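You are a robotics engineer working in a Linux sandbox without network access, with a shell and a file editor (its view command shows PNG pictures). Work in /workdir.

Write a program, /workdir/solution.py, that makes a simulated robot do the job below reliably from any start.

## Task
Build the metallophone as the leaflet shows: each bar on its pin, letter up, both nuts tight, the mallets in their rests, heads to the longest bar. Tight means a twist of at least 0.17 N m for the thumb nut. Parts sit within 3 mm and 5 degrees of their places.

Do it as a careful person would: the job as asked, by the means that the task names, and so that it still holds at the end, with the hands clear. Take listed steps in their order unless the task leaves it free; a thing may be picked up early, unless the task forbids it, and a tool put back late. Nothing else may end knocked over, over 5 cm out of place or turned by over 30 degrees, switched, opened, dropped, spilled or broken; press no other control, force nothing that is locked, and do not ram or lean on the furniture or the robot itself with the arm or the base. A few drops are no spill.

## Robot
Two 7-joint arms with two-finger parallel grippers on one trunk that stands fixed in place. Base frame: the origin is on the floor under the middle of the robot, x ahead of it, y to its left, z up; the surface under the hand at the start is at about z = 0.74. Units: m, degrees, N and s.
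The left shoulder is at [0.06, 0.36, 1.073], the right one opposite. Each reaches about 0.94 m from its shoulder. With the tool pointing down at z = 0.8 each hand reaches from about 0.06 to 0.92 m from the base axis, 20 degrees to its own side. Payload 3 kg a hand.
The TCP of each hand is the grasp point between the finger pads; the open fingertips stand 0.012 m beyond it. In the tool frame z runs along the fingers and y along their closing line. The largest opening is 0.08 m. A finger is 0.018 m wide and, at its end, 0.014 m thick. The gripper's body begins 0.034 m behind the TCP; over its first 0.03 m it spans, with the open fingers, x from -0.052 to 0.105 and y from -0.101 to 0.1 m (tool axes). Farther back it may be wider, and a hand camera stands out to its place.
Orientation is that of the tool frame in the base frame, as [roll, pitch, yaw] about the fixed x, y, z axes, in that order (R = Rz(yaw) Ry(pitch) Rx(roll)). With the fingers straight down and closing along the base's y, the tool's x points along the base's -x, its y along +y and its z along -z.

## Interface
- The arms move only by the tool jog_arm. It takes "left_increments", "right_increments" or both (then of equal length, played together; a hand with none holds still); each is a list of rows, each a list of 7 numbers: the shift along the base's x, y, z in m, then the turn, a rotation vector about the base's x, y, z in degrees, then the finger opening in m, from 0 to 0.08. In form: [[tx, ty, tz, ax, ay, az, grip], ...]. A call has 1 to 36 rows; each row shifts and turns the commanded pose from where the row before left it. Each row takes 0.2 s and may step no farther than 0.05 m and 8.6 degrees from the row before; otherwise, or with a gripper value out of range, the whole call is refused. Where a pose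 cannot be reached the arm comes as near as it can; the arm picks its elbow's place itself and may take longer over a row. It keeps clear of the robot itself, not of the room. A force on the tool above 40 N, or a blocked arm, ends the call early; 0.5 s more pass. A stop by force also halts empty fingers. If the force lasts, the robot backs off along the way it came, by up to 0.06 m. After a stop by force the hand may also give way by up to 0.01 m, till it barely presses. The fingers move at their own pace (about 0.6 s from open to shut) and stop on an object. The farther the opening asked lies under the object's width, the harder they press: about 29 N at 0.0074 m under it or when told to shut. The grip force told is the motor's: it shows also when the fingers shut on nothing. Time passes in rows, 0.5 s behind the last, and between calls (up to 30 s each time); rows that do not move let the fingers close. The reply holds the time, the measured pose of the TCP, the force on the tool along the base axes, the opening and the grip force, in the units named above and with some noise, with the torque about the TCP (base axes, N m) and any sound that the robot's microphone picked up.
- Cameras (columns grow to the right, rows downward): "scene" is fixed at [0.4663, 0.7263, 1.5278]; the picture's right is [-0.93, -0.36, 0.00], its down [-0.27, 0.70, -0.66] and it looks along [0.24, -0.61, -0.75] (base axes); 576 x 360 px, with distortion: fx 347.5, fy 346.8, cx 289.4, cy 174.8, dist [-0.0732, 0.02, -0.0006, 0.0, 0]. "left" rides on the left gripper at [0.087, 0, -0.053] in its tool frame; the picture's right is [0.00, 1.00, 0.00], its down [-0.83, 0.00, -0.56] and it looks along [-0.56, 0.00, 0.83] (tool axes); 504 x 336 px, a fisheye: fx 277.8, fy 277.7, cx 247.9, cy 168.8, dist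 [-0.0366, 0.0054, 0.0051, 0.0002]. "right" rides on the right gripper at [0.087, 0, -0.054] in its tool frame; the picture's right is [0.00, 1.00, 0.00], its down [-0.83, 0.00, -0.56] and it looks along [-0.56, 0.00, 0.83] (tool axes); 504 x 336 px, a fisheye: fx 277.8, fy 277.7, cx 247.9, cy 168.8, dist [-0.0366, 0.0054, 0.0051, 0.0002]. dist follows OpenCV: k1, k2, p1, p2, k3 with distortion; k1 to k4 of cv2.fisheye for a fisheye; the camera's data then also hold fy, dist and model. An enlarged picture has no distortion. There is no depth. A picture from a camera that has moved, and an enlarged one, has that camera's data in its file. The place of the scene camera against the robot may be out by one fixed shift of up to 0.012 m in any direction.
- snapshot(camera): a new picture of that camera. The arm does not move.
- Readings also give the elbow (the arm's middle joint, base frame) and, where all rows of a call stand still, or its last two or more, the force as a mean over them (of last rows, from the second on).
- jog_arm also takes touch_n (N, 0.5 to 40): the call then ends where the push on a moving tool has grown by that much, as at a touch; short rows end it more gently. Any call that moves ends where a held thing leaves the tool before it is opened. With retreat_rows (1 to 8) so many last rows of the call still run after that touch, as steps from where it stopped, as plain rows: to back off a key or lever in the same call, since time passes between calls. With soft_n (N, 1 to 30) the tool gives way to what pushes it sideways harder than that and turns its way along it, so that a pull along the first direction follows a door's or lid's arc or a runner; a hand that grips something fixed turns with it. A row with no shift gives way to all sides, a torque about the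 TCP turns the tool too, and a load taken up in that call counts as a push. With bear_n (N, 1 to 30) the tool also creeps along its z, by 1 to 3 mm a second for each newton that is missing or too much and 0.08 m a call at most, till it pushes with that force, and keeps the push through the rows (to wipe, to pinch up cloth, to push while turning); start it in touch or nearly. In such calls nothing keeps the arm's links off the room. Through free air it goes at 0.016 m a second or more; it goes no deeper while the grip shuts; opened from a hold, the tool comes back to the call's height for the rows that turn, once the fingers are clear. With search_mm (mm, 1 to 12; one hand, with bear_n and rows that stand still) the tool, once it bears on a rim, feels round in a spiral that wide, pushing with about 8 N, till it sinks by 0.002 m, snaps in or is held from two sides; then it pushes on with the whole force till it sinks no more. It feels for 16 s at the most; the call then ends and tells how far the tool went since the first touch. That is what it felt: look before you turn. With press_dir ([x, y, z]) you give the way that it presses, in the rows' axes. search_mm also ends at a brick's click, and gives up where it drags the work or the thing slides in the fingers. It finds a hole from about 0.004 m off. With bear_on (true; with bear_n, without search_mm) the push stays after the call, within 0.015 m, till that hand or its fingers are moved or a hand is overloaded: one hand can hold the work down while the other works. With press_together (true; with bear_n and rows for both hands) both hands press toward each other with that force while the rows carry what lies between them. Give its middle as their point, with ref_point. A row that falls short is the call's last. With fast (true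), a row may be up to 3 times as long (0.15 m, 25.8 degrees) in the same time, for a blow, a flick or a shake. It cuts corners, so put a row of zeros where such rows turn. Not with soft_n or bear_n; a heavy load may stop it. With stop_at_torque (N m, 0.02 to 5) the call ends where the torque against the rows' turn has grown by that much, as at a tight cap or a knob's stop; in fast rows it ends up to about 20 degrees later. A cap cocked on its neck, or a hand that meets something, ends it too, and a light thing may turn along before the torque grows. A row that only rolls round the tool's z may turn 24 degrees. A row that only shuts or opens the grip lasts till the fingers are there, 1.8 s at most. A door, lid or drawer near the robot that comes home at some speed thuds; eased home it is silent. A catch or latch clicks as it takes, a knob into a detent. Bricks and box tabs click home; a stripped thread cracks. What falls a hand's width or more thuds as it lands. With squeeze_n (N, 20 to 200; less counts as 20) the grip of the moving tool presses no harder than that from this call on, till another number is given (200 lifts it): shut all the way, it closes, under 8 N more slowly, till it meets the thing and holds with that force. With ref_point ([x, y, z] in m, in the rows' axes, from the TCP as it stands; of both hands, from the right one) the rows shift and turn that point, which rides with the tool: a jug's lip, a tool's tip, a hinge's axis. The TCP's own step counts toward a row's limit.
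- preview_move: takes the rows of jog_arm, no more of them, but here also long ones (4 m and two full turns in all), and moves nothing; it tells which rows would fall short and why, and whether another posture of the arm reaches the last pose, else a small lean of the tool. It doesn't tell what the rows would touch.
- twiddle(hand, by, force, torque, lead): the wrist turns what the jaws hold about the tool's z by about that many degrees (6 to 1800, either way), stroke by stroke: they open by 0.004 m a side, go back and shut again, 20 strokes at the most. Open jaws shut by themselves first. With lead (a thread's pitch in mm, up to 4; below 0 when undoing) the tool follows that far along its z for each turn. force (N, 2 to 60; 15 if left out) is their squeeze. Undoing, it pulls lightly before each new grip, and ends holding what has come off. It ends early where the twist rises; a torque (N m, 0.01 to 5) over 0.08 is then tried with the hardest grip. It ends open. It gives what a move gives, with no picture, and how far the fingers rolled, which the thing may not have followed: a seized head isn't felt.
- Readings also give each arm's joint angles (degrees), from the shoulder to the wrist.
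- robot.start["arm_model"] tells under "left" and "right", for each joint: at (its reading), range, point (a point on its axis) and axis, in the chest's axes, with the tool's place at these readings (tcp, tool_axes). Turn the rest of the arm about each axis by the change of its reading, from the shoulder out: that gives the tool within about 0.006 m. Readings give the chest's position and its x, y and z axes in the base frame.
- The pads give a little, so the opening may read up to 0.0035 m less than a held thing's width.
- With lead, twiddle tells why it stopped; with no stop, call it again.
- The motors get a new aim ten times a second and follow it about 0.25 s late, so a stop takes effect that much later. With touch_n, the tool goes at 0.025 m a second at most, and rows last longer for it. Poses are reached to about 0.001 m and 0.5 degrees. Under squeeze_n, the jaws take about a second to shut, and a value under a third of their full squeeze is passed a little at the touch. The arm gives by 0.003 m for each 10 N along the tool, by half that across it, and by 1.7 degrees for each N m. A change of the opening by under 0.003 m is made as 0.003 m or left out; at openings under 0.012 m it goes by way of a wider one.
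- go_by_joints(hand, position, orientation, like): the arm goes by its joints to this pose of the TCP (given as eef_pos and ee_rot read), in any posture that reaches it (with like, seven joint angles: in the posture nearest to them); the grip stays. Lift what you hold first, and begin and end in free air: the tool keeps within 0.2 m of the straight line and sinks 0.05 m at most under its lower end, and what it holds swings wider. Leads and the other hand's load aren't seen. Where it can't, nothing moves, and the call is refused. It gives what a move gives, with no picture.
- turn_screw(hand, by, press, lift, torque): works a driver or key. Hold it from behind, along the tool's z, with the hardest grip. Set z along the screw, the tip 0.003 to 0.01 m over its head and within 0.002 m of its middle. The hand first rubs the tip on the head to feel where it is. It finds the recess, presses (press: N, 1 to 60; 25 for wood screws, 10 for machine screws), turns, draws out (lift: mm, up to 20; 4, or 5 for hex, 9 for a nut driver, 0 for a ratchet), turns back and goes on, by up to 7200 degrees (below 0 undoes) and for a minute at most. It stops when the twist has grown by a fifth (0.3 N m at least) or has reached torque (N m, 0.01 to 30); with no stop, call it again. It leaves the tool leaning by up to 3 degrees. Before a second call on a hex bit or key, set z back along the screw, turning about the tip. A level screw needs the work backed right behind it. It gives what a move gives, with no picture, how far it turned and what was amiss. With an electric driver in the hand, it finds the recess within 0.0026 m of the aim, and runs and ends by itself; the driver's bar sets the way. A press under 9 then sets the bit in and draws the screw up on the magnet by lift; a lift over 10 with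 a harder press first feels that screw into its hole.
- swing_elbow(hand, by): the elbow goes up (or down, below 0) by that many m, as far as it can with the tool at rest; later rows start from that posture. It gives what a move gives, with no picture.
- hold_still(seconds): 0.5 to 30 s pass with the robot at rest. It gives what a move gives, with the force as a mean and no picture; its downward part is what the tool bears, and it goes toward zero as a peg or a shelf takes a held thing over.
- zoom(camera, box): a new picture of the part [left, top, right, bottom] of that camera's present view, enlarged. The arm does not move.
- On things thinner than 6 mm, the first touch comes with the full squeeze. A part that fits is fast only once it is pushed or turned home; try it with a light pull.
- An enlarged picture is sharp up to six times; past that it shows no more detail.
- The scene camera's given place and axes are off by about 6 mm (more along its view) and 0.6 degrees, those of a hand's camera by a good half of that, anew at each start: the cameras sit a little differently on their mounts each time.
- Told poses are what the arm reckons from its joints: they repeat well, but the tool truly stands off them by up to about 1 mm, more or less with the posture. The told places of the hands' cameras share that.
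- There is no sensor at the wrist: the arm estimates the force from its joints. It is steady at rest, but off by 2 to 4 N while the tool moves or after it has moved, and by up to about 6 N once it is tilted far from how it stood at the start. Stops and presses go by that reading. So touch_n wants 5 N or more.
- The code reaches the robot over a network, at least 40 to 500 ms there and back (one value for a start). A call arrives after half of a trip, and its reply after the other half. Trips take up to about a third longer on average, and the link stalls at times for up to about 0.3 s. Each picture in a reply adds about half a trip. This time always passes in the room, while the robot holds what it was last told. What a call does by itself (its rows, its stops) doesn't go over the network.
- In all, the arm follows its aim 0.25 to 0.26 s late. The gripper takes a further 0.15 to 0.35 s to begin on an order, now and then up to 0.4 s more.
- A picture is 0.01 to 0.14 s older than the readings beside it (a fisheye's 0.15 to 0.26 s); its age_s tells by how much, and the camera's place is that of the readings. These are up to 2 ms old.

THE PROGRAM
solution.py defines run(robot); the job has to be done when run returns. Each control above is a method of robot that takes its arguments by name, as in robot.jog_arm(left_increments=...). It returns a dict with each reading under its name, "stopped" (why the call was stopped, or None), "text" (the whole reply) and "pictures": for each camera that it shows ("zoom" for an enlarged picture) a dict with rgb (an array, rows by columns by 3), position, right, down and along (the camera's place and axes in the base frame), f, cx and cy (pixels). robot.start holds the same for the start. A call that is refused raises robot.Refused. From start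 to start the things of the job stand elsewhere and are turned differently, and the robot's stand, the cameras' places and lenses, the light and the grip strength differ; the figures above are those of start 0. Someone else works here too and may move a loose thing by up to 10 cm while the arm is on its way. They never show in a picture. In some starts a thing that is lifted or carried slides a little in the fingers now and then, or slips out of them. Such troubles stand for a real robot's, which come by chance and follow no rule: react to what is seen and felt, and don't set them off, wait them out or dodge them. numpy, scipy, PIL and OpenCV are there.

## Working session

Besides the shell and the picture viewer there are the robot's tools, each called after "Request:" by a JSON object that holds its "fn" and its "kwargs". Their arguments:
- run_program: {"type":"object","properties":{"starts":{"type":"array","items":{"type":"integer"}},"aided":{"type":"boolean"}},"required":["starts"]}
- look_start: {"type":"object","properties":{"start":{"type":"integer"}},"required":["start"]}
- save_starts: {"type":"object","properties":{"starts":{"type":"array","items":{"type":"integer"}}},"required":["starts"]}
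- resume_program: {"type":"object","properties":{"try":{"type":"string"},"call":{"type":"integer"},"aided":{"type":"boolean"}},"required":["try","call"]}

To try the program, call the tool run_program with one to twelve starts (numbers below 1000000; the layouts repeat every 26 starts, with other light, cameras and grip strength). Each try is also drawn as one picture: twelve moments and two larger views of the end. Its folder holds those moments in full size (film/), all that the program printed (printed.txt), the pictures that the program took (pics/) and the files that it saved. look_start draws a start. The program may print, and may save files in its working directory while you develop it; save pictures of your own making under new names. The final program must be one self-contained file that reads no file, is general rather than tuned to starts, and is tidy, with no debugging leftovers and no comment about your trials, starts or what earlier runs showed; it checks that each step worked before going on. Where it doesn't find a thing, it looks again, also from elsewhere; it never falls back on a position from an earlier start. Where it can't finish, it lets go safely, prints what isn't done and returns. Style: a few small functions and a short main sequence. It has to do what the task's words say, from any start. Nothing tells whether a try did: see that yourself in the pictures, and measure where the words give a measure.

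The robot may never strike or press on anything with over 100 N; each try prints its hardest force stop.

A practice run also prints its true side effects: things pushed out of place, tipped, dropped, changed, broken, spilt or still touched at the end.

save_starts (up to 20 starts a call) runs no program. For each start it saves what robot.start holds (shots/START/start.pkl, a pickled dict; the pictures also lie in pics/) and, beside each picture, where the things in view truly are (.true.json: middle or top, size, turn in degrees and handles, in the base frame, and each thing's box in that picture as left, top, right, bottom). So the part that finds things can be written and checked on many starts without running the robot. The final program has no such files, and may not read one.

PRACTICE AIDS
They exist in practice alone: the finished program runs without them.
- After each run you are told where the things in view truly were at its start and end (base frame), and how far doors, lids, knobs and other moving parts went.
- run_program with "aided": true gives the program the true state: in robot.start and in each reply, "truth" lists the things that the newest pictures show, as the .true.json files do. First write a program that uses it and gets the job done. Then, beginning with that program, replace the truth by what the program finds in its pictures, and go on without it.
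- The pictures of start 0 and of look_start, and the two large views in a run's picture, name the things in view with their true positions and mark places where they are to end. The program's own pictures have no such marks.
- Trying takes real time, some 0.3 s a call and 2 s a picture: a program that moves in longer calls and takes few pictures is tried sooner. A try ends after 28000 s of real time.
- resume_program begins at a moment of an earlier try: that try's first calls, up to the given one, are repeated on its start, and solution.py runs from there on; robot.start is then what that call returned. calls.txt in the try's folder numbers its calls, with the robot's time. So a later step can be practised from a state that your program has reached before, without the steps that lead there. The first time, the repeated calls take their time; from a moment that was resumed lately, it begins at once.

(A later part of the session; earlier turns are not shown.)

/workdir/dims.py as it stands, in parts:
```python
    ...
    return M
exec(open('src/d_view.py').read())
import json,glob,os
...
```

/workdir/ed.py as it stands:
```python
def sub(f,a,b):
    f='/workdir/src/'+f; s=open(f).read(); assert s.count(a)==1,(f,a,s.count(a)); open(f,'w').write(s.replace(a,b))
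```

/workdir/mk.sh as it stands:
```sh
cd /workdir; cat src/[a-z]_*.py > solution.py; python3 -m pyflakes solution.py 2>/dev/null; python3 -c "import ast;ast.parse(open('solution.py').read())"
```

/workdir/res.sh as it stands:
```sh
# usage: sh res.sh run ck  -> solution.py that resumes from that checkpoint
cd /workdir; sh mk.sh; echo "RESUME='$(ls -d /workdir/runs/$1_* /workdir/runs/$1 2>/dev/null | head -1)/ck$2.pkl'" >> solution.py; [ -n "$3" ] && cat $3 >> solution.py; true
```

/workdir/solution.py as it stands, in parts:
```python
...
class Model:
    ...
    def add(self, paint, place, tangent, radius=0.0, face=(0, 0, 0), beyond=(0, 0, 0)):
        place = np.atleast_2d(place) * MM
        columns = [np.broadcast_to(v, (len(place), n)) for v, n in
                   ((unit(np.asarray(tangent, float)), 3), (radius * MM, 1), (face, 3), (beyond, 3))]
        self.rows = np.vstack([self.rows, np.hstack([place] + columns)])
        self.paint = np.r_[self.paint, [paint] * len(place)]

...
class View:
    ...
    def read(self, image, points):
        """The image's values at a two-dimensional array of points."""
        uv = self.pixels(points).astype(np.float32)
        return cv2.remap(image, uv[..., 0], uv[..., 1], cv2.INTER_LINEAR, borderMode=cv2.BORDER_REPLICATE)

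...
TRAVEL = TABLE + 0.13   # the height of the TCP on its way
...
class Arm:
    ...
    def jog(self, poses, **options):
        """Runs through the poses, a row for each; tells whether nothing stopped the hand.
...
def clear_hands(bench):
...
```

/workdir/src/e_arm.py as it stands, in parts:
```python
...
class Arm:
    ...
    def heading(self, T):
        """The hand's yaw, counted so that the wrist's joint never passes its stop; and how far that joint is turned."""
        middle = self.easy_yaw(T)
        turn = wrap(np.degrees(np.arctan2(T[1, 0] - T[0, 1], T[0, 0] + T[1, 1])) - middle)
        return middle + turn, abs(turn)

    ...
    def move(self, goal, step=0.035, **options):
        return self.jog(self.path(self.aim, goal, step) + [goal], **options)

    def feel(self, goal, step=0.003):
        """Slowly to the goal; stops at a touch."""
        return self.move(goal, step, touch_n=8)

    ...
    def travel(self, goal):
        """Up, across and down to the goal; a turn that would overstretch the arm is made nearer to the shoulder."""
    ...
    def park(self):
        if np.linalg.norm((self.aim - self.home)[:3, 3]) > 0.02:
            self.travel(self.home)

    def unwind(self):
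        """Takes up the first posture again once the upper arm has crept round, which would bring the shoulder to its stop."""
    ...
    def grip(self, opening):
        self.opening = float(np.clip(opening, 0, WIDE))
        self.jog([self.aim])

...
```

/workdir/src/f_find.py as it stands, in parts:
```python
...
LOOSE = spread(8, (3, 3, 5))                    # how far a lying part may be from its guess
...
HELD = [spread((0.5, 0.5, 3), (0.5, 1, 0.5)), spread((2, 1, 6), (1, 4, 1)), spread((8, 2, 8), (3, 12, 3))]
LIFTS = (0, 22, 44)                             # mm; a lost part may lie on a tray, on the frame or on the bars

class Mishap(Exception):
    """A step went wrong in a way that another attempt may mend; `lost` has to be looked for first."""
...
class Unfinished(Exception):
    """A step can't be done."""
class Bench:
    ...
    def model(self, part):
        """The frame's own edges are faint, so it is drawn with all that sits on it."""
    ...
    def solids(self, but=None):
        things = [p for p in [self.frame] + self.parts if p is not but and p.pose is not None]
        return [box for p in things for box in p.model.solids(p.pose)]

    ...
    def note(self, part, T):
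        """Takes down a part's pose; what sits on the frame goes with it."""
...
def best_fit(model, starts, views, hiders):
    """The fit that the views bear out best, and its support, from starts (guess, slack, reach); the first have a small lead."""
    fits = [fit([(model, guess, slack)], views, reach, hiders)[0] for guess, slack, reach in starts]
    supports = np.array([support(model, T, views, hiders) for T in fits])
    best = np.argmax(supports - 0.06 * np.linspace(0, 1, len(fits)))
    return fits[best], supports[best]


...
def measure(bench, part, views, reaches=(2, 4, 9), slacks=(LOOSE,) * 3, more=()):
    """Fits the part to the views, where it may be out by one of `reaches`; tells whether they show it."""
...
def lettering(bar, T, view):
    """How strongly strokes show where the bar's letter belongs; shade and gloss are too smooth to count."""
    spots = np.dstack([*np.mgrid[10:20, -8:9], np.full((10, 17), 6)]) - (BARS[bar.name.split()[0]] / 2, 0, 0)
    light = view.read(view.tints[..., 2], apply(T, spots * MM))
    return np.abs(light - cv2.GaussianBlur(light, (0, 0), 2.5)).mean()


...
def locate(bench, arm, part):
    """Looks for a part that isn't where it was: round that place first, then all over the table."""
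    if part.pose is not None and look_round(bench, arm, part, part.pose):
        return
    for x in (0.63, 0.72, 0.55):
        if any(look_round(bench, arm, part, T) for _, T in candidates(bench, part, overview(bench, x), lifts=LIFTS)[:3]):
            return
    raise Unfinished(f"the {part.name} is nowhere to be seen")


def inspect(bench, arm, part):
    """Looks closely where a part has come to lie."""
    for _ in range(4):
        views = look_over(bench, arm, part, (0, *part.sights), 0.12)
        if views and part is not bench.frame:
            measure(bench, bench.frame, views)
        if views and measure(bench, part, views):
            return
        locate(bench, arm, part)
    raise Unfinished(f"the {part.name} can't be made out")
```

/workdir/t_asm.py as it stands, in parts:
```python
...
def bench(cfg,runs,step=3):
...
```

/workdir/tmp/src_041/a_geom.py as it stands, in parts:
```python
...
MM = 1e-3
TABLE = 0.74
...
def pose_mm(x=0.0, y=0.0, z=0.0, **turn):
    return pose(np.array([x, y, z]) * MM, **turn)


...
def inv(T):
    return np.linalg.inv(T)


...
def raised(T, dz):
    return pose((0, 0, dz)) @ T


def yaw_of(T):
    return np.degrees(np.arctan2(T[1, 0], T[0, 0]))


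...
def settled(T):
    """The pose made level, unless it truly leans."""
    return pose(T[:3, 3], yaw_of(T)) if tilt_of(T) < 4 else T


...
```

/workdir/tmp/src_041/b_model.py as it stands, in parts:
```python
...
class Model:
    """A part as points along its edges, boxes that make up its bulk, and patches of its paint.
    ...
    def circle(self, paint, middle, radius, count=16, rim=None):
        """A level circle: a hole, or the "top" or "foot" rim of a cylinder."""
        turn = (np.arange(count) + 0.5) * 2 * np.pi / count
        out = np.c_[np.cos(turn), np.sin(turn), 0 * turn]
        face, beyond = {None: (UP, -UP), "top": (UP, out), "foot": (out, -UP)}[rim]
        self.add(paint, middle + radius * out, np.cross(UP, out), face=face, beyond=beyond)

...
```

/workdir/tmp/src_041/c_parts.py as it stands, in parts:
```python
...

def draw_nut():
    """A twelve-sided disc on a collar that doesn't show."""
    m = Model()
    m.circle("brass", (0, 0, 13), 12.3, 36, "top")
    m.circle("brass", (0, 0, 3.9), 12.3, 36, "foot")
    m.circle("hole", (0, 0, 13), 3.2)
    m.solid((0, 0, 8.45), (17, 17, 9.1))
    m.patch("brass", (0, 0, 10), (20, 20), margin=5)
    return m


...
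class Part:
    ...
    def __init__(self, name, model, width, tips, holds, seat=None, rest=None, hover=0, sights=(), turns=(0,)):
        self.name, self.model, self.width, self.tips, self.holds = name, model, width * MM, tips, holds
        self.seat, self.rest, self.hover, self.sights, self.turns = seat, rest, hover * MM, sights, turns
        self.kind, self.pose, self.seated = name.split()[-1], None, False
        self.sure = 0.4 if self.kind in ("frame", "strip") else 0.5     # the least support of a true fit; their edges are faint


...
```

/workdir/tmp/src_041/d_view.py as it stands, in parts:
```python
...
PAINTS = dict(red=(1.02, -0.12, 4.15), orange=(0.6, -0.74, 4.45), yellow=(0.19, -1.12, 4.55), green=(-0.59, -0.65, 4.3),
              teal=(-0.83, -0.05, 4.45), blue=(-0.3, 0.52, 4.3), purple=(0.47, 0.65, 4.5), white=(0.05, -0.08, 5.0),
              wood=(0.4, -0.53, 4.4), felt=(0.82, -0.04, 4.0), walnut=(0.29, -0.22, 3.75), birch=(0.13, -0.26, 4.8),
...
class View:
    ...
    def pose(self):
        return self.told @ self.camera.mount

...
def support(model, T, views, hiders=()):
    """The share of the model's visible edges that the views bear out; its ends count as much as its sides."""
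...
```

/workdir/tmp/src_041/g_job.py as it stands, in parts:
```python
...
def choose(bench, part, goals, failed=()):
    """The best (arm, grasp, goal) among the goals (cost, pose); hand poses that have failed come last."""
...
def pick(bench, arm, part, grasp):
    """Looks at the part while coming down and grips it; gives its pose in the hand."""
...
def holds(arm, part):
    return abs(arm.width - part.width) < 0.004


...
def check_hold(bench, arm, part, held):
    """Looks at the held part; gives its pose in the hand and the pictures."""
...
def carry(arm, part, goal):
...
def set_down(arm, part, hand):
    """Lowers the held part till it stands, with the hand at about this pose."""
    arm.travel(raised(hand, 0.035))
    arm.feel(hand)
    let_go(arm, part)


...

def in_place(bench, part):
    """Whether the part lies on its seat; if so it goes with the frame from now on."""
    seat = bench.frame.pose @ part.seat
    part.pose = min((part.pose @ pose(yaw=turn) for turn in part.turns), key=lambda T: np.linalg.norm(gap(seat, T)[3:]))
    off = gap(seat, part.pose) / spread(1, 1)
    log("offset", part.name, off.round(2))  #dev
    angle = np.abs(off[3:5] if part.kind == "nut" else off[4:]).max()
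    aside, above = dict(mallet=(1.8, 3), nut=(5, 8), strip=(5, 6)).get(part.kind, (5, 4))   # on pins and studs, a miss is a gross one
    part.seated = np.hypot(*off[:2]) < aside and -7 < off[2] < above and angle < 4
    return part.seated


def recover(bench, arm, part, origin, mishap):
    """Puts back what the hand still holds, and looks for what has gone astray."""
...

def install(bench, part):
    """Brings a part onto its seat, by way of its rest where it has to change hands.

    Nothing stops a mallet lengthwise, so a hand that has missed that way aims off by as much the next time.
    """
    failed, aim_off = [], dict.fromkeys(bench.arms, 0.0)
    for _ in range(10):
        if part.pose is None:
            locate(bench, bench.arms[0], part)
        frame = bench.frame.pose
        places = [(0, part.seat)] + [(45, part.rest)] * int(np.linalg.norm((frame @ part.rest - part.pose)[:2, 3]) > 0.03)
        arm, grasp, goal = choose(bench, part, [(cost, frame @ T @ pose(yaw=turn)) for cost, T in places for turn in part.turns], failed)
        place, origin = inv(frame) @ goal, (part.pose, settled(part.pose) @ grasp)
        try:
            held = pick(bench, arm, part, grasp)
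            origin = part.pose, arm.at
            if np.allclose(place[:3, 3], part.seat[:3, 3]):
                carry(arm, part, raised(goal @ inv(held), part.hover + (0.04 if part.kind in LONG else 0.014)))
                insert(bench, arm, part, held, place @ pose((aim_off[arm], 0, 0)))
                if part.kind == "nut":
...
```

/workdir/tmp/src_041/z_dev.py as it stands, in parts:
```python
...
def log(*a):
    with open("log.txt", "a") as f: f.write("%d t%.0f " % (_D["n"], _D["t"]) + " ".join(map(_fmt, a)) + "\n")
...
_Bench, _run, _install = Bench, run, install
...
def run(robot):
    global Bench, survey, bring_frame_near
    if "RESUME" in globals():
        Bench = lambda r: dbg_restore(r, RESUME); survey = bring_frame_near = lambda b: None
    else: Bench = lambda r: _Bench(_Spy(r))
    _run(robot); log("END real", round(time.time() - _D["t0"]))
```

```bash
cd /workdir && cat > tmp/e.py <<'E'
from ed import sub
sub('d_view.py','white=(0.05, -0.08, 5.0)','white=(0.065, -0.125, 5.1)')
sub('c_parts.py','''        self.kind, self.pose, self.seated = name.split()[-1], None, False
''','''        self.kind, self.pose, self.seated, self.face_up = name.split()[-1], None, False, True
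''')
sub('f_find.py','''    """Looks for a part that isn't where it was: round that place first, then all over the table."""
''','''    """Looks for a part that isn't where it was: round that place first, then all over the table."""
    part.face_up = part.kind not in ("bar", "nut")
''')
sub('f_find.py','''        if views and measure(bench, part, views):
            return
        locate(bench, arm, part)
    raise Unfinished(f"the {part.name} can't be made out")
''','''        if views and measure(bench, part, views):
            return views
        locate(bench, arm, part)
    raise Unfinished(f"the {part.name} can't be made out")


def shows_face(bench, part):
    """Looks closely whether a bar shows its letter, and at which end; or whether a nut has its collar underneath."""
    views = inspect(bench, bench.arms[0], part)
    if part.kind == "nut":
        up, down = (best_fit(draw_nut(way), [(part.pose, LOOSE, 2)], views, bench.solids(but=part))[1] for way in (False, True))
        log("face", part.name, round(up, 2), round(down, 2))  #dev
        return up > down
    ways = part.pose, part.pose @ pose(yaw=180)
    letters = [lettering(part, T, views[0]) for T in ways]
    log("face", part.name, np.array(letters) * 100)  #dev
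    lettered = max(letters) > LETTER
    part.pose = ways[np.argmax(letters if lettered else [support(part.model, T, views) for T in ways])]
    return lettered
''')
sub('f_find.py','''LIFTS = (0, 22, 44) ''','''LETTER = 0.04                                   # the least lettering of a bar's upper face
LIFTS = (0, 22, 44) ''')
sub('c_parts.py','''def draw_nut():
    """A twelve-sided disc on a collar that doesn't show."""
    m = Model()
    m.circle("brass", (0, 0, 13), 12.3, 36, "top")
    m.circle("brass", (0, 0, 3.9), 12.3, 36, "foot")
    m.circle("hole", (0, 0, 13), 3.2)
''','''def draw_nut(collar_up=False):
    """A twelve-sided disc on a collar, which shows only if it is on top."""
    m = Model()
    m.circle("brass", (0, 0, 13), 12.3, 36, "top")
    m.circle("brass", (0, 0, 3.9), 12.3, 36, "foot")
    m.circle("hole", (0, 0, 13 + 3.9 * collar_up), 3.2)
''')
sub('g_job.py','''def in_place(bench, part):''','''def hand_over(bench, giver, part, held):
    """Passes the held part face to face to the other hand, which so holds it the other way up; gives that hand and its hold."""
    taker = bench.arms[1 - bench.arms.index(giver)]
    taker.unwind()
    carry(giver, part, pose((0.62, 0, TABLE + 0.21), 180, roll=90 * giver.sign))
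    grasp, middle = inv(check_hold(bench, giver, part, held)[0]), part.model.boxes[0][0]
    turned = part.pose @ middle @ pose(roll=180) @ inv(middle)
    beside = grasp[0, 3] - np.copysign(0.027, grasp[0, 3]) if part.kind == "bar" else 0
    across = 90 * taker.sign * (part.kind == "nut")
    hand = turned @ pose((beside, 0, (part.tips[0] + 12) * MM), across - yaw_of(grasp))
    taker.opening = part.width + 0.02
    if taker.move(hand @ pose_mm(z=70)) and taker.feel(hand, 0.005):
        taker.grip(0)
    log("handed", taker.width, taker.at, taker.force, giver.force, taker.joints)  #dev
    keeps, leaves = (taker, giver) if holds(taker, part) else (giver, taker)
    leaves.grip(part.width + 0.02)
    leaves.move(leaves.aim @ pose_mm(z=70), 0.01)
    leaves.park()
    return keeps, inv(keeps.at) @ (turned if keeps is taker else part.pose)


def in_place(bench, part):''')
sub('g_job.py','''        frame = bench.frame.pose
        places = [(0, part.seat)] + [(45, part.rest)] * int(np.linalg.norm((frame @ part.rest - part.pose)[:2, 3]) > 0.03)
''','''        if not (part.face_up or shows_face(bench, part)):
            turn_over(bench, part, failed)
            continue
        frame, part.face_up = bench.frame.pose, True
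        places = [(0, part.seat)] + [(45, part.rest)] * int(np.linalg.norm((frame @ part.rest - part.pose)[:2, 3]) > 0.03)
''')
sub('g_job.py','''def install(bench, part):''','''def turn_over(bench, part, failed):
    """Lays a part that is face down on its rest, the other way up."""
    arm, grasp, _ = choose(bench, part, [(0, settled(part.pose))], failed)
    origin = part.pose, settled(part.pose) @ grasp
    try:
        held = pick(bench, arm, part, grasp)
        origin = part.pose, arm.at
        arm, held = hand_over(bench, arm, part, held)
        goal = min((bench.frame.pose @ part.rest @ pose(yaw=turn) for turn in (0, 180)), key=lambda T: arm.heading(T @ inv(held))[1])
        origin = goal, goal @ inv(held)
        if not arm.travel(raised(origin[1], 0.035)):
            raise Mishap("the hand didn't get there", part)
        set_down(arm, part, goal @ inv(check_hold(bench, arm, part, held)[0]))
        part.pose = goal
    except Mishap as mishap:
        failed.append(origin[1])
        recover(bench, arm, part, origin, mishap)


def install(bench, part):''')
sub('z_dev.py','''    _run(robot); log''','''    _run(robot); log''')
E
python3 - < tmp/e.py; cat > tmp/ex_flip.py <<'E'
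_rest0 = dbg_restore
def dbg_restore(robot, path):
    b = _rest0(robot, path)
    for a in b.arms: a.note(robot.start); a.aim = a.at
    p = b.bars[5]; a = b.arms[1]
    a.move(raised(a.aim, 0.04), 0.01); locate(b, a, p)
    return b
def fit_all(bench, parts):
    install(bench, parts[5]); raise Unfinished("dev stop")
E
sh res.sh 041_start36 330 tmp/ex_flip.py; sed -n 340,350p runs/041_start36/calls.txt | cut -c1-200; tail -3 runs/041_start36/calls.txt | cut -c1-100
```

```text
340 668.5 s zoom
341 672.5 s jog_arm
342 674.8 s jog_arm
343 676.0 s jog_arm
344 677.4 s jog_arm
345 679.0 s jog_arm
346 680.7 s jog_arm
347 682.7 s jog_arm
348 684.7 s jog_arm
349 684.8 s snapshot
350 684.9 s zoom
423 827.3 s snapshot
424 827.4 s zoom
425 835.2 s jog_arm
```

Request:
{"fn": "resume_program", "kwargs": {"try": "041_start36", "call": 346, "aided": true}}

```text
start 36: the program ran to its end; ended at 839 s after 77 calls; force stops 0; side effects: none; picture: runs/042_start36/film.png
truly, at the start (base frame, m): metallophone frame middle [0.804, 0.085, 0.784], turned -90.0 degrees; pin rail middle [0.765, 0.438, 0.77], turned 0.0 degrees; keeper strip middle [0.757, -0.268, 0.759], turned 1.0 degrees; red tone bar middle [0.848, -0.156, 0.757], turned -89.0 degrees; orange tone bar middle [0.673, 0.385, 0.757], turned -90.0 degrees; yellow tone bar middle [0.858, 0.327, 0.757], turned -90.0 degrees; green tone bar middle [0.664, -0.216, 0.757], turned -89.0 degrees; teal tone bar middle [0.858, 0.385, 0.757], turned -90.0 degrees; blue tone bar middle [0.663, -0.158, 0.757], turned -89.0 degrees; purple tone bar middle [0.673, 0.327, 0.757], turned -90.0 degrees; white tone bar middle [0.849, -0.214, 0.757], turned -89.0 degrees; mallet middle [0.765, 0.483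, 0.758], turned 180.0 degrees; mallet middle [0.757, -0.314, 0.758], turned -179.0 degrees; thumb nut middle [0.613, 0.492, 0.751], turned 93.0 degrees; thumb nut middle [0.606, -0.323, 0.751], turned 101.0 degrees; pin rail tray middle [0.765, 0.403, 0.749], turned -90.0 degrees
truly, at the end (base frame, m): metallophone frame middle [0.68, 0.087, 0.784], turned -90.0 degrees; pin rail middle [0.752, 0.087, 0.79], turned -90.0 degrees; keeper strip middle [0.757, -0.268, 0.759], turned 1.0 degrees; red tone bar middle [0.71, 0.221, 0.791], turned -90.0 degrees; orange tone bar middle [0.713, 0.183, 0.791], turned -90.0 degrees; yellow tone bar middle [0.716, 0.145, 0.791], turned -90.0 degrees; green tone bar middle [0.716, 0.108, 0.791], turned -91.0 degrees; teal tone bar middle [0.718, 0.068, 0.791], turned -90.0 degrees; blue tone bar middle [0.721, 0.029, 0.791], turned -90.0 degrees; purple tone bar middle [0.673, 0.327, 0.757], turned -90.0 degrees; white tone bar middle [0.849, -0.214, 0.757], turned -89.0 degrees; mallet middle [0.765, 0.483, 0.758], turned 180.0 degrees; mallet middle [0.757, -0.314, 0.758], turned -179.0 degrees; thumb nut middle [0.613, 0.492, 0.751], turned 93.0 degrees; thumb nut middle [0.606, -0.323, 0.751], turned 101.0 degrees; pin rail tray middle [0.765, 0.403, 0.749], turned -90.0 degrees
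Not done: dev stop. Not in place: purple bar, white bar, keeper strip, thumb nut, thumb nut, mallet, mallet
```

```bash
cd /workdir && cut -c1-260 runs/042_start36/log.txt | head -60
```

```text
334 t685 recognise blue bar 0.88 [683.3 -152.8 747.2|0.6 -0.0 127.1] err (-2.6 0.2 -6.8) tilt 176
334 t685 ===== blue bar
334 t685 CHECKPOINT 334
338 t699   fit#94 frame 0.67 [680.8 87.7 740.1|-0.0 -0.0 -89.9] d (-0.3 -0.1 -0.7 -0 -0 -0.2) err (0.8 0.7 0.6) tilt 0
338 t699   fit#95 blue bar 0.77 [688.3 -151.9 753.5|-2.6 2.2 128.8] d (-2.3 -4.4 6.3 -3.2 2.2 1.7) err (2.1 1.1 -0.5) tilt 176
338 t699 face blue bar (0.43 0.33)
338 t699 choose blue bar 115 right [12.0 0.0 12.7|0.0 -22.0 180.0] [688.3 -151.9 753.5|0.0 0.0 -51.2] [-21.0 16.7 3.8 104.1 -1.1 59.4 -17.1]
343 t713   fit#96 blue bar 0.97 [685.4 -153.4 754.0|2.7 -1.2 -52.0] d (-0.7 -3.2 0.7 0 1 -0.8) err (-0.8 -0.4 -0) tilt 176
348 t718   fit#97 blue bar 0.93 [685.3 -153.5 754.2|2.6 -1.2 -51.9] d (0.1 -0.1 0.2 -0 0 0) err (-0.9 -0.5 0.2) tilt 176
348 t718 letter blue bar (0 0 0.01 0 0.01 0.01 0.01 0.01)
351 t725 gripped 0.0241 [6.3 0.1 -16.1|3.1 -23.0 179.9] (0.1 -0.2 -0.2 0.4 0.2 -0.1) (-0.3 1 1.6)
356 t734   fit#98 blue bar 0.95 [613.5 16.4 949.2|90.0 0.8 -24.3] d (-0.3 -0.3 0 0 -2.2 -0.5) err (-0.7 -0.3 -0.8) tilt 86
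356 t734 held [6.6 0.3 -16.2|0.3 -24.2 179.4]
359 t745 handed 0.0241 [602.9 26.3 950.4|90.1 -0.4 155.8] (-0.2 -0.6 5) (1.7 0.3 2) [-3.9 44.0 19.7 97.2 71.0 89.0 -47.2]
366 t760   fit#99 blue bar 0.89 [604.7 -37.7 784.7|0.3 0.1 -0.0] d (2 -0.9 0.3 0.1 0 -0.4) err (1.7 0.3 -0.3) tilt 3
366 t760 held [-15.8 -0.3 -10.4|0.3 0.1 180.0]
368 t766 STOP jog_arm stopped in row 17 (left hand): the force on the tool changed by as much as was asked; the 
374 t772   fit#100 frame 0.7 [681.6 87.5 740.2|-0.0 0.0 -89.7] d (0.2 0.8 0.1 -0 0 0.2) err (1.6 0.5 0.7) tilt 0
374 t772   fit#101 blue bar 0.89 [602.8 -38.1 750.6|0.0 -0.1 0.1] d (-0.2 -0.7 0.4 0 -0.1 0) err (1.8 -0.1 -0.4) tilt 0
374 t772 face blue bar (23.27 0.54)
374 t772 choose blue bar 52 right [0.0 0.0 13.5|0.0 0.0 0.0] [721.9 30.7 788.2|0.0 0.0 0.3] [-49.1 19.9 35.0 103.7 -12.7 60.5 -9.3]
379 t788   fit#102 blue bar 0.99 [599.7 -38.3 750.6|-0.1 0.0 -0.3] d (-3.1 -0.2 0.1 -0.1 0.1 -0.4) err (-1.3 -0.3 -0.4) tilt 0
384 t794   fit#103 blue bar 1.0 [599.7 -38.2 750.9|-0.0 0.1 -0.3] d (0 0.1 0.2 0 0 -0) err (-1.3 -0.2 -0.1) tilt 0
384 t794 letter blue bar (0.1 0.01 0.13 0.01 0.07 0.01 0.08 0.01)
387 t801 gripped 0.0238 [-0.3 -0.6 -13.2|-0.1 -0.0 0.1] (0.3 0.5 -0.3 0.1 0.1 -0.1) (0.2 -1.2 1.4)
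393 t807   fit#104 blue bar 0.96 [722.2 30.7 823.4|0.1 -0.3 0.1] d (0.1 0.2 0.7 -0 -0.1 -0) err (-1.8 0.7 0.4) tilt 0
393 t807 held [-0.2 0.2 -12.6|-0.0 -0.1 -0.0]
393 t807   fit#105 frame 0.66 [679.2 87.2 741.0|0.0 -0.0 -90.1] d (0.3 -2.4 0.8 0 -0 -0.4) err (-0.8 0.2 1.5) tilt 0
393 t807   fit#106 pin rail 0.75 [751.6 87.2 776.0|-0.2 0.2 -90.1] d (-0.3 -0.1 -0 0 0 0) err (-0.3 0.1 2.5) tilt 0
393 t807 align 2.71 (2.53 0.69 33.56 -0.12 -0.5 0.15)
396 t814   fit#107 blue bar 0.94 [719.3 30.1 809.9|0.1 0.4 0.0] d (-0.1 0.1 -0.1 -0 0.1 -0.1) err (-1.7 0.1 -0.1) tilt 0
396 t814 held [-0.3 0.3 -12.7|-0.0 -0.1 -0.1]
396 t814   fit#108 frame 0.62 [679.3 86.9 740.5|0.0 -0.0 -90.1] d (0.3 0 -0.5 -0 0 0) err (-0.7 -0.1 1) tilt 0
396 t814   fit#109 pin rail 0.73 [751.8 86.8 775.5|-0.2 0.2 -90.0] d (0.1 0.2 -0 -0 0 0) err (-0.1 -0.2 2) tilt 0
396 t814 align 0.61 (-0.56 0.41 20.58 -0.15 0.25 0.05)
400 t821   fit#110 blue bar 0.98 [719.6 29.7 793.9|0.4 0.1 -0.2] d (0.2 -0.1 -0.3 -0 0.1 -0.2) err (-1.3 0.7 -0.1) tilt 1
400 t821 held [-0.1 0.2 -12.9|-0.0 0.0 -0.3]
400 t821 lowered 4.5 (-0.15 -0.1 4.52 0.15 -0.05 -0.15) (1 0.2 1.3)
406 t827   fit#111 frame 0.72 [679.5 87.3 741.7|-0.0 0.0 -90.0] d (-0.4 0.3 1.2 -0 0 0) err (-0.5 0.3 2.2) tilt 0
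406 t827   fit#112 blue bar 0.88 [720.3 29.2 788.8|0.3 -0.1 0.0] d (1.1 -0.6 0.3 0.3 -0.1 0.1) err (-0.7 0.2 0.8) tilt 0
406 t827 offset blue bar (0.79 -0.99 -0.85 0.24 -0.08 0.06)
407 t839 END real 309
```

View /workdir/runs/042_start36/film.png

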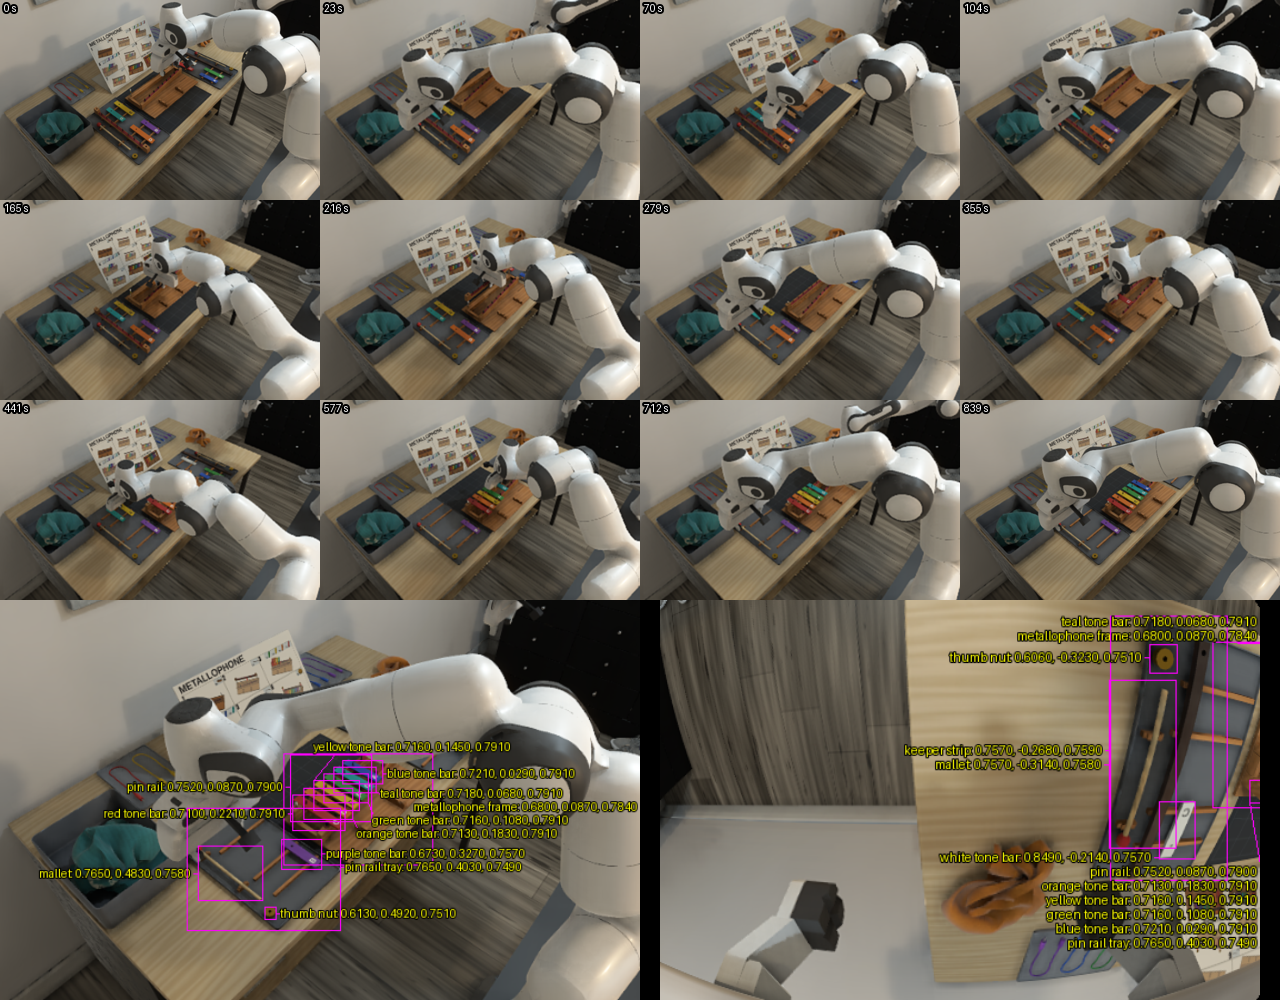

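```bash
cd /workdir && grep -A1 "=====" runs/041_start30/log.txt | grep -v "^--" | paste - - | cut -c1-80; cat > tmp/ex_nut.py <<'E'
_i2 = install
def install(bench, part):
    if part.kind == "nut":
        part.face_up = False; log("upright:", shows_face(bench, part)); turn_over(bench, part, [])
    _i2(bench, part)
def fit_all(bench, parts):
    if parts[0].kind == "mallet": raise Unfinished("dev stop")
E
```

```text
78 t180 ===== pin rail	78 t180 CHECKPOINT 78
120 t271 ===== red bar	120 t271 CHECKPOINT 120
184 t383 ===== orange bar	184 t383 CHECKPOINT 184
215 t430 ===== yellow bar	215 t430 CHECKPOINT 215
246 t479 ===== green bar	246 t479 CHECKPOINT 246
278 t543 ===== teal bar	278 t543 CHECKPOINT 278
310 t607 ===== blue bar	310 t607 CHECKPOINT 310
341 t658 ===== purple bar	341 t658 CHECKPOINT 341
372 t711 ===== white bar	372 t711 CHECKPOINT 372
448 t879 ===== keeper strip	448 t879 CHECKPOINT 448
542 t1070 ===== thumb nut	542 t1070 CHECKPOINT 542
603 t1324 ===== thumb nut	603 t1324 CHECKPOINT 603
669 t1572 ===== mallet	669 t1572 CHECKPOINT 669
712 t1649 ===== mallet	712 t1649 CHECKPOINT 712
```

```bash
cd /workdir && sh res.sh 041_start30 542 tmp/ex_nut.py; tail -8 solution.py
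```

```text
RESUME='/workdir/runs/041_start30/ck542.pkl'
_i2 = install
def install(bench, part):
    if part.kind == "nut":
        part.face_up = False; log("upright:", shows_face(bench, part)); turn_over(bench, part, [])
    _i2(bench, part)
def fit_all(bench, parts):
    if parts[0].kind == "mallet": raise Unfinished("dev stop")
```

Request:
{"fn": "resume_program", "kwargs": {"try": "041_start30", "call": 542, "aided": true}}

```text
start 30: the program ran to its end; ended at 1944 s after 317 calls; force stops 0; side effects: none; picture: runs/043_start30/film.png
truly, at the start (base frame, m): metallophone frame middle [0.742, 0.072, 0.784], turned -89.0 degrees; pin rail middle [0.765, 0.438, 0.77], turned 0.0 degrees; keeper strip middle [0.765, -0.281, 0.759], turned 2.0 degrees; red tone bar middle [0.852, -0.166, 0.757], turned -88.0 degrees; orange tone bar middle [0.673, 0.385, 0.757], turned -90.0 degrees; yellow tone bar middle [0.858, 0.327, 0.757], turned -90.0 degrees; green tone bar middle [0.67, -0.232, 0.757], turned -88.0 degrees; teal tone bar middle [0.858, 0.385, 0.757], turned -90.0 degrees; blue tone bar middle [0.667, -0.174, 0.757], turned -88.0 degrees; purple tone bar middle [0.673, 0.327, 0.757], turned -90.0 degrees; white tone bar middle [0.855, -0.224, 0.757], turned -88.0 degrees; mallet middle [0.765, 0.483, 0.758], turned 180.0 degrees; mallet middle [0.767, -0.326, 0.758], turned -178.0 degrees; thumb nut middle [0.608, 0.481, 0.751], turned 180.0 degrees; thumb nut middle [0.61, -0.33, 0.751], turned -178.0 degrees; keeper tray middle [0.763, -0.246, 0.749], turned -88.0 degrees
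truly, at the end (base frame, m): metallophone frame middle [0.679, 0.081, 0.784], turned -90.0 degrees; pin rail middle [0.751, 0.08, 0.79], turned -90.0 degrees; keeper strip middle [0.751, 0.08, 0.812], turned 90.0 degrees; red tone bar middle [0.709, 0.212, 0.791], turned -90.0 degrees; orange tone bar middle [0.713, 0.176, 0.791], turned -90.0 degrees; yellow tone bar middle [0.714, 0.137, 0.791], turned -90.0 degrees; green tone bar middle [0.716, 0.1, 0.791], turned -90.0 degrees; teal tone bar middle [0.717, 0.063, 0.791], turned -91.0 degrees; blue tone bar middle [0.72, 0.025, 0.791], turned -91.0 degrees; purple tone bar middle [0.721, -0.014, 0.791], turned -90.0 degrees; white tone bar middle [0.722, -0.053, 0.791], turned -90.0 degrees; mallet middle [0.765, 0.483, 0.758], turned 180.0 degrees; mallet middle [0.767, -0.326, 0.758], turned -178.0 degrees; thumb nut middle [0.751, 0.251, 0.823], turned 33.0 degrees; thumb nut middle [0.751, -0.089, 0.823], turned 66.0 degrees; pin rail tray middle [0.765, 0.403, 0.749], turned -90.0 degrees
Not done: dev stop. Not in place: mallet, mallet
```

```bash
cd /workdir && grep -E "face|upright|handed|MISHAP|STOP|TEXT|offset|choose|comes_free|thumb nut 0|gripped" runs/043_start30/log.txt | cut -c1-200 | head -70
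```

```text
545 t1075   fit#151 thumb nut 0.88 [608.4 480.0 743.8|-0.1 -0.1 0.0] d (1.2 -1 0.1 -0.2 -0.1 -0) err (0.4 -1 -0.7) tilt 0
545 t1075 face thumb nut 0.88 0.73
545 t1075 upright: True
545 t1075 choose thumb nut 1 left [0.0 0.0 15.2|0.0 0.0 90.0] [608.4 480.0 743.8|0.0 0.0 0.0] [-19.5 19.8 6.8 125.2 -3.6 35.4 -85.1]
549 t1079   fit#152 thumb nut 0.9 [607.8 479.4 744.0|-0.2 0.0 -0.0] d (-0.6 -0.5 0.2 -0 0.1 -0) err (-0.2 -1.5 -0.5) tilt 0
554 t1085   fit#153 thumb nut 0.94 [607.8 479.6 744.3|-0.0 -0.1 -0.0] d (0 0.2 0.3 0.1 -0.1 0) err (-0.2 -1.4 -0.2) tilt 0
557 t1092 gripped 0.0239 [-0.4 0.4 -15.4|-0.1 0.0 -90.0] (0.4 -0.4 0.2 -0.1 -0.1 0) (0.4 1 2.6)
563 t1097 comes_free (5.34 27.11)
567 t1105   fit#154 thumb nut 0.98 [620.4 -15.8 949.4|-180.0 89.5 -90.1] d (0.3 0 -0.3 0 0.3 -0) err (0.5 -1.3 -0.7) tilt 90
570 t1119 handed 0.0232 [620.3 -14.2 950.0|-2.9 -89.6 92.7] (-3.8 0.7 1) (0.9 1.5 2.6) [-8.7 36.6 27.3 111.6 92.5 68.8 32.6]
578 t1139   fit#155 thumb nut 0.78 [613.6 -38.9 782.3|0.2 -0.2 90.0] d (-0.2 -0.7 -1.4 0.2 -0.1 0) err (0.6 1.1 -3.2) tilt 180
587 t1159   fit#157 thumb nut 0.65 [612.2 -40.3 746.2|0.4 -0.2 89.9] d (-1.3 0.9 -2.5 0.4 -0.2 0) err (-0.8 -0.4 -4.3) tilt 180
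587 t1159 face thumb nut 0.66 0.82
587 t1159 choose thumb nut 50 left [0.0 0.0 20.5|0.0 0.0 0.0] [612.2 -40.3 746.2|0.0 0.0 89.9] [23.7 37.6 13.9 95.8 -11.4 47.8 42.6]
591 t1170   fit#158 thumb nut 0.59 [612.0 -41.1 746.0|0.3 -0.1 89.9] d (-0.8 0.2 -0.1 -0.1 0.1 -0) err (-1 -1.1 -4.5) tilt 180
596 t1175   fit#159 thumb nut 0.71 [612.1 -41.4 745.7|-0.0 0.0 89.9] d (-0.3 -0.1 -0.4 -0.3 0.1 0) err (-0.9 -1.4 -4.8) tilt 180
599 t1183 gripped 0.0224 [-0.4 0.1 -20.6|-0.1 0.0 -0.3] (0.4 -0.1 0.1 0.1 0 0.3) (-0.4 1.9 2.3)
605 t1187 comes_free (4.62 17.33)
609 t1196   fit#160 thumb nut 0.72 [620.2 -19.1 949.4|89.8 -0.0 -180.0] d (0.1 -0.5 0.9 0.1 -0.1 -0) err (0.2 -4.6 -0.6) tilt 90
612 t1209 handed 0.0224 [620.0 -17.0 949.6|-135.1 -89.8 -134.7] (-4.4 -0.7 1.4) (-0.3 -0.6 1.6) [-7.5 36.4 25.3 111.5 92.9 70.6 32.4]
619 t1226   fit#161 thumb nut 0.99 [613.9 -38.9 783.5|-0.1 -0.2 -90.5] d (-0.1 0 -1 -0 -0.1 -0) err (0.9 1.1 1) tilt 0
628 t1246   fit#163 thumb nut 0.94 [613.5 -39.9 749.4|0.2 0.2 -90.4] d (0.8 0.1 -0.3 0.2 0.2 -0) err (0.5 0.1 -1.1) tilt 0
628 t1246 face thumb nut 0.94 0.78
628 t1246 choose thumb nut 27 left [0.0 0.0 15.2|0.0 0.0 -120.0] [753.2 249.8 817.4|-0.0 -0.0 -90.6] [6.6 43.0 34.7 94.6 -29.3 51.6 52.8]
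632 t1254   fit#164 thumb nut 0.99 [613.4 -40.6 749.9|0.3 0.1 -90.4] d (0.7 -0 0.5 0.1 -0.1 0) err (0.4 -0.6 -0.6) tilt 0
637 t1260   fit#165 thumb nut 0.95 [613.5 -40.9 749.4|0.3 0.0 -90.4] d (0.3 0.1 -0.6 0 -0.1 -0) err (0.5 -0.9 -1.1) tilt 0
640 t1268 gripped 0.0239 [0.2 -0.3 -15.1|0.4 0.1 120.0] (-0.2 0.3 -0.1 0.1 0 0) (0.9 1.3 2.2)
646 t1272 comes_free (4.64 7.08)
650 t1277   fit#166 thumb nut 0.98 [753.3 250.3 853.4|-0.1 0.5 -90.4] d (0.3 -0.2 0.5 0 0.3 0) err (0.3 -0.7 -1.1) tilt 0
658 t1350 TEXT twiddle fingers rolled: 900.0 / strokes: 6
663 t1354   fit#172 thumb nut 0.97 [750.5 251.4 819.0|0.1 0.4 -90.2] d (-1.4 -0.7 4.3 0.1 0.4 -0) err (-1.5 -0.7 -1.5) tilt 0
663 t1354 offset thumb nut (-0.31 0.38 3.48 0.11 0.43 -0.11)
667 t1435 TEXT twiddle fingers rolled: 1080.0 / strokes: 7
669 t1468 STOP twiddle the twist at the wrist rose to the torque asked for
669 t1468 TEXT twiddle fingers rolled: 233.0 / strokes: 4
689 t1485   fit#174 thumb nut 0.92 [751.4 251.1 815.4|0.3 0.2 -90.4] d (-0.4 -0.5 -2 0.2 -0.2 0) err (0.3 -0.9 -1.1) tilt 0
689 t1485 offset thumb nut (-0.71 -0.1 1.46 0.3 0.21 -0.11)
693 t1497   fit#176 thumb nut 0.94 [610.8 -329.8 744.4|0.2 -0.2 -0.0] d (0.6 -0.7 1.4 0.3 -0.2 0) err (0.8 1.2 -0.1) tilt 0
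693 t1497 face thumb nut 0.94 0.75
693 t1497 upright: True
693 t1497 choose thumb nut 1 right [0.0 0.0 15.2|0.0 0.0 -90.0] [610.8 -329.8 744.4|0.0 0.0 -0.0] [5.1 18.4 -1.8 127.2 1.3 34.5 2.2]
697 t1504   fit#177 thumb nut 0.96 [610.4 -329.6 745.3|0.3 -0.1 -0.0] d (-0.4 0.2 0.9 0.1 0 -0) err (0.4 1.4 0.8) tilt 0
702 t1510   fit#178 thumb nut 0.9 [610.8 -330.2 746.3|-0.2 -0.2 0.0] d (0.3 -0.6 1 -0.5 -0.1 0) err (0.7 0.8 1.8) tilt 0
705 t1517 gripped 0.0239 [0.1 0.3 -14.5|-0.3 -0.3 89.9] (-0 -0.3 -0.7 -0.1 0.1 0.1) (-2.3 1.4 -0.2)
711 t1521 comes_free (3.33 16.62)
715 t1530   fit#179 thumb nut 0.97 [620.5 16.0 950.1|-21.3 89.4 -110.9] d (-0.2 0.1 -1.3 -0.1 -0.1 0) err (0.6 0.5 0.1) tilt 90
718 t1544 handed 0.0232 [620.5 14.2 950.3|164.9 -89.7 105.4] (-2.2 1.3 2.3) (-4.9 0.5 -1.5) [-2.0 35.2 19.4 111.6 96.1 73.2 32.4]
728 t1568   fit#180 thumb nut 0.76 [615.0 -37.5 785.3|-0.1 -1.4 -90.1] d (0 -0.7 -0.9 -0.1 -1.3 0) err (-1 -0.4 -4.2) tilt 180
736 t1579   fit#182 thumb nut 0.79 [616.1 -38.0 746.1|0.2 0.1 -90.0] d (0.7 0.1 -4.9 0.2 0.1 -0) err (-0.9 -1 -4.4) tilt 180
736 t1579 face thumb nut 0.79 0.96
736 t1579 choose thumb nut 15 left [0.0 0.0 15.2|0.0 0.0 -150.0] [616.1 -38.0 746.1|0.0 0.0 -90.0] [18.9 38.9 19.5 95.0 -16.5 49.0 -44.6]
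740 t1586   fit#183 thumb nut 0.74 [616.6 -38.3 745.4|0.4 -0.0 -90.0] d (0.2 0.5 -0.7 0.2 -0.1 -0) err (-0.5 -1.3 -5.1) tilt 180
745 t1591   fit#184 thumb nut 0.74 [616.1 -37.9 746.2|0.1 0.3 -90.0] d (-0.4 -0.5 0.8 -0.2 0.3 -0) err (-0.9 -0.9 -4.3) tilt 180
749 t1599 gripped 0.0239 [-0.5 -0.4 -18.5|0.0 0.3 149.9] (0.5 0.4 3.3 -0.1 -0 0.1) (-0.3 0.7 1.3)
755 t1603 comes_free (4.38 12.59)
759 t1611   fit#185 thumb nut 0.76 [621.3 -17.5 950.4|-90.1 -30.0 0.1] d (-0.1 0.2 0.4 -0.1 -0.1 0) err (-0.7 -5 0.4) tilt 90
762 t1625 handed 0.0239 [621.4 -15.0 950.6|15.1 -89.8 74.7] (-3.4 0.9 1.5) (-0.4 -0.8 1.7) [-8.7 36.7 27.1 111.4 92.5 69.1 32.8]
781 t1673   fit#188 thumb nut 0.87 [614.2 -41.1 749.5|0.2 0.0 -90.1] d (1.8 0.1 0.3 0.2 0 -0) err (0.2 -0.1 -1) tilt 0
781 t1673 face thumb nut 0.87 0.74
781 t1673 choose thumb nut 15 right [0.0 0.0 15.2|0.0 0.0 -30.0] [750.5 -89.4 816.2|-0.0 0.0 -90.4] [-23.3 16.6 6.3 104.3 -2.5 59.1 -15.8]
786 t1689   fit#189 thumb nut 0.74 [614.9 -39.6 751.3|0.1 0.2 -90.1] d (-1.5 0.7 1.9 -0 0.2 -0) err (0.9 1.3 0.8) tilt 0
791 t1694   fit#190 thumb nut 0.88 [615.0 -39.9 751.4|-0.1 0.4 -90.1] d (0.3 0.1 0.1 -0.3 0.3 0) err (1 1 0.9) tilt 0
794 t1702 gripped 0.0239 [-0.1 -0.0 -15.0|-0.4 0.5 30.4] (0.1 -0 -0.2 0.2 0.1 -0.4) (-1.6 2.1 1.3)
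800 t1706 comes_free (2.14 3.88)
804 t1710   fit#191 thumb nut 0.98 [750.9 -89.4 852.0|-0.3 0.2 -90.5] d (0.2 0.3 0.2 -0.1 0.2 0) err (0.9 1.5 0.5) tilt 0
807 t1716   fit#193 thumb nut 0.99 [751.9 -87.7 840.4|-0.3 0.3 -90.5] d (0.1 0.1 -0.4 -0 0.1 0) err (0.9 1.2 0.9) tilt 0
811 t1725   fit#195 thumb nut 0.98 [753.0 -87.1 824.3|0.0 -0.1 -90.5] d (0 0 -0 -0 0.1 0) err (1 0.9 0.8) tilt 0
812 t1789 TEXT twiddle fingers rolled: 900.0 / strokes: 7
817 t1793   fit#197 thumb nut 0.89 [751.9 -87.6 820.8|0.0 -0.2 -90.3] d (-0.1 -0.6 2.5 0 -0.2 -0) err (0.9 1.5 0.3) tilt 0
817 t1793 offset thumb nut (0.53 0.28 3.11 0.02 -0.2 -0.16)
```

```bash
cd /workdir && for d in runs/03[19]_* runs/04[01]_*; do grep -A4 "left the tool" $d/log.txt | grep -E "left the tool|recognise|sound" | cut -c1-125 | sed "s|^|$(basename $d) |" | sed 's/the held thing left the tool.*//; s/STOP jog_arm stopped in//' ; done
```

```text
031_start16 432 t826  row 5 (right hand): 
031_start16 436 t830 recognise keeper strip 0.83 [751.8 -220.9 747.5|0.0 0.3 1.3] err (-11.2 0.1 -6.5) tilt 0
031_start16 539 t1029  row 9 (left hand): 
031_start16 543 t1034 recognise thumb nut 1.14 [687.1 441.6 747.0|-4.1 -1.9 0.1] err (1.8 -2.9 -5.5) tilt 10
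031_start16 623 t1158  row 4 (left hand): 
031_start23 71 t185  row 9 (left hand): 
031_start23 76 t191 recognise frame 0.97 [737.8 18.8 739.1|0.0 -0.0 -35.2] err (0.8 0.8 -0.4) tilt 0
031_start23 545 t1203  row 5 (left hand): 
031_start23 549 t1207 recognise thumb nut 1.09 [609.1 432.7 749.1|-1.8 -0.2 0.0] err (0.1 3.9 4.6) tilt 0
039_start10 217 t451  row 4 (left hand): 
039_start10 221 t458 recognise yellow bar 1.09 [856.2 326.0 751.3|-1.6 -0.2 -1.7] err (-0.8 -0.9 -2.7) tilt 0
039_start15 351 t664  row 4 (left hand): 
039_start15 355 t668 recognise purple bar 1.27 [676.4 374.5 754.7|-0.2 -1.1 3.1] err (2.4 0.5 0.7) tilt 0
039_start17 128 t324  row 11 (right hand): 
039_start17 132 t334 recognise red bar 0 None 
039_start17 149 t372 recognise red bar 1.11 [610.0 29.9 747.7|-3.2 -0.2 15.5] err (1.9 -1.9 -3.3) tilt 0
039_start17 292 t641  row 4 (left hand): 
039_start17 296 t648 recognise teal bar 1.2 [856.2 486.4 752.3|-0.8 0.1 4.1] err (-0.8 0.5 -1.7) tilt 0
039_start18 91 t206  row 4 (left hand): 
039_start18 101 t218 recognise frame 0.95 [789.7 136.0 738.4|-0.0 -0.0 -95.3] err (0.7 -1 -1.1) tilt 0
039_start18 486 t935  row 8 (right hand): 
039_start18 490 t940 recognise keeper strip 0.69 [768.3 -293.4 755.7|7.8 4.0 -0.5] err (55.7 -179.1 1.7) tilt 179
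039_start19 92 t210  row 4 (left hand): 
039_start19 96 t214 recognise pin rail 1.09 [764.0 437.7 755.3|-0.3 0.7 0.9] err (0.2 -0.2 1.8) tilt 0
040_start16 217 t438  row 3 (left hand): 
040_start16 221 t445 recognise yellow bar 1.11 [857.1 375.2 751.2|-1.7 -0.1 -1.4] err (-0.9 -1.7 -2.8) tilt 0
040_start18 221 t438  row 3 (left hand): 
040_start18 225 t445 recognise yellow bar 1.18 [857.1 378.4 752.7|-1.5 0.8 0.2] err (0.1 0.5 -1.3) tilt 0
040_start18 399 t736  row 5 (right hand): 
040_start18 403 t743 recognise white bar 1.04 [857.9 -177.1 753.8|3.6 -1.0 0.7] err (-0.2 -3.3 -0.3) tilt 0
040_start18 556 t1050  row 4 (left hand): 
040_start18 565 t1058 recognise thumb nut 1.09 [605.6 530.1 742.6|0.5 -0.1 -0.0] err (-0.4 0.1 -1.9) tilt 0
041_start30 386 t746  row 4 (right hand): 
041_start30 391 t754 recognise white bar 1.16 [855.6 -224.1 755.8|1.7 0.4 2.2] err (0.6 -0.2 1.8) tilt 0
041_start31 324 t710  row 8 (right hand): 
041_start31 328 t715 recognise blue bar 0.45 [779.7 -30.7 778.6|-1.2 1.2 -65.4] err (60.7 -15.7 -16.4) tilt 10
041_start31 345 t754 recognise blue bar 1.07 [723.8 -19.0 789.2|-6.9 7.8 24.8] err (5.1 -3.5 -5.9) tilt 10
041_start34 252 t580  row 4 (right hand): 
041_start34 257 t586 recognise green bar 1.09 [673.1 -225.6 755.2|-0.5 -0.4 -1.4] err (1.1 0.5 1.2) tilt 0
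041_start34 271 t611  row 5 (right hand): 
041_start34 275 t616 recognise green bar 1.11 [671.1 -226.4 757.5|-1.4 -1.6 -8.4] err (2.1 0.7 3.5) tilt 0
041_start36 346 t681  row 5 (right hand): 
041_start36 350 t685 recognise blue bar 0.89 [683.1 -152.2 747.5|1.2 -0.1 127.0] err (-2.9 0.9 -6.5) tilt 176
```

```bash
cd /workdir && cat > tmp/ex_stress.py <<'E'
_carry, _i2, _run2, _S = carry, install, run, dict(done=set())
def carry(arm, part, goal):
    rng = _S["rng"]
    if id(part) not in _S["done"]:
        _S["done"].add(id(part))
        if rng.random() < dict(bar=0.45).get(part.kind, 0.7):
            start = arm.aim; up = raised(start, TRAVEL - start[2, 3]); far = raised(goal, max(TRAVEL - goal[2, 3], 0))
            lift, across = arm.path(start, up), arm.path(up, far)
            path = lift + across + [far] * 5
            k = rng.integers(1, len(lift) + 2) if rng.random() < 0.5 else rng.integers(len(lift), len(lift) + len(across))
            arm.jog(path[:k]); arm.opening = part.width + 0.004; arm.jog(path[k:k + 3]); arm.grip(0)
            log("DROPPED", part.name, arm.at)
            raise Mishap("dev drop", part)
    _carry(arm, part, goal)
def tighten(bench, nut): pass
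def install(bench, part):
    if id(part) in _S.setdefault("lost", set()): return
    try: _i2(bench, part)
    except Unfinished as e:
        log("FAILED", part.name, e); _S["lost"].add(id(part)); clear_hands(bench)
        if part.kind == "rail": raise
def fit_all(bench, parts):
    for p in parts: install(bench, p)
def run(robot):
    _S["rng"] = np.random.default_rng(int(abs(robot.start["left_eef_pos"][0] * 1e5 + robot.start["right_eef_pos"][1] * 1e7)))
    _run2(robot)
E
sh mk.sh; cat tmp/ex_stress.py >> solution.py; python3 -c "import ast;ast.parse(open('solution.py').read())"
```

```text
(no output)
```

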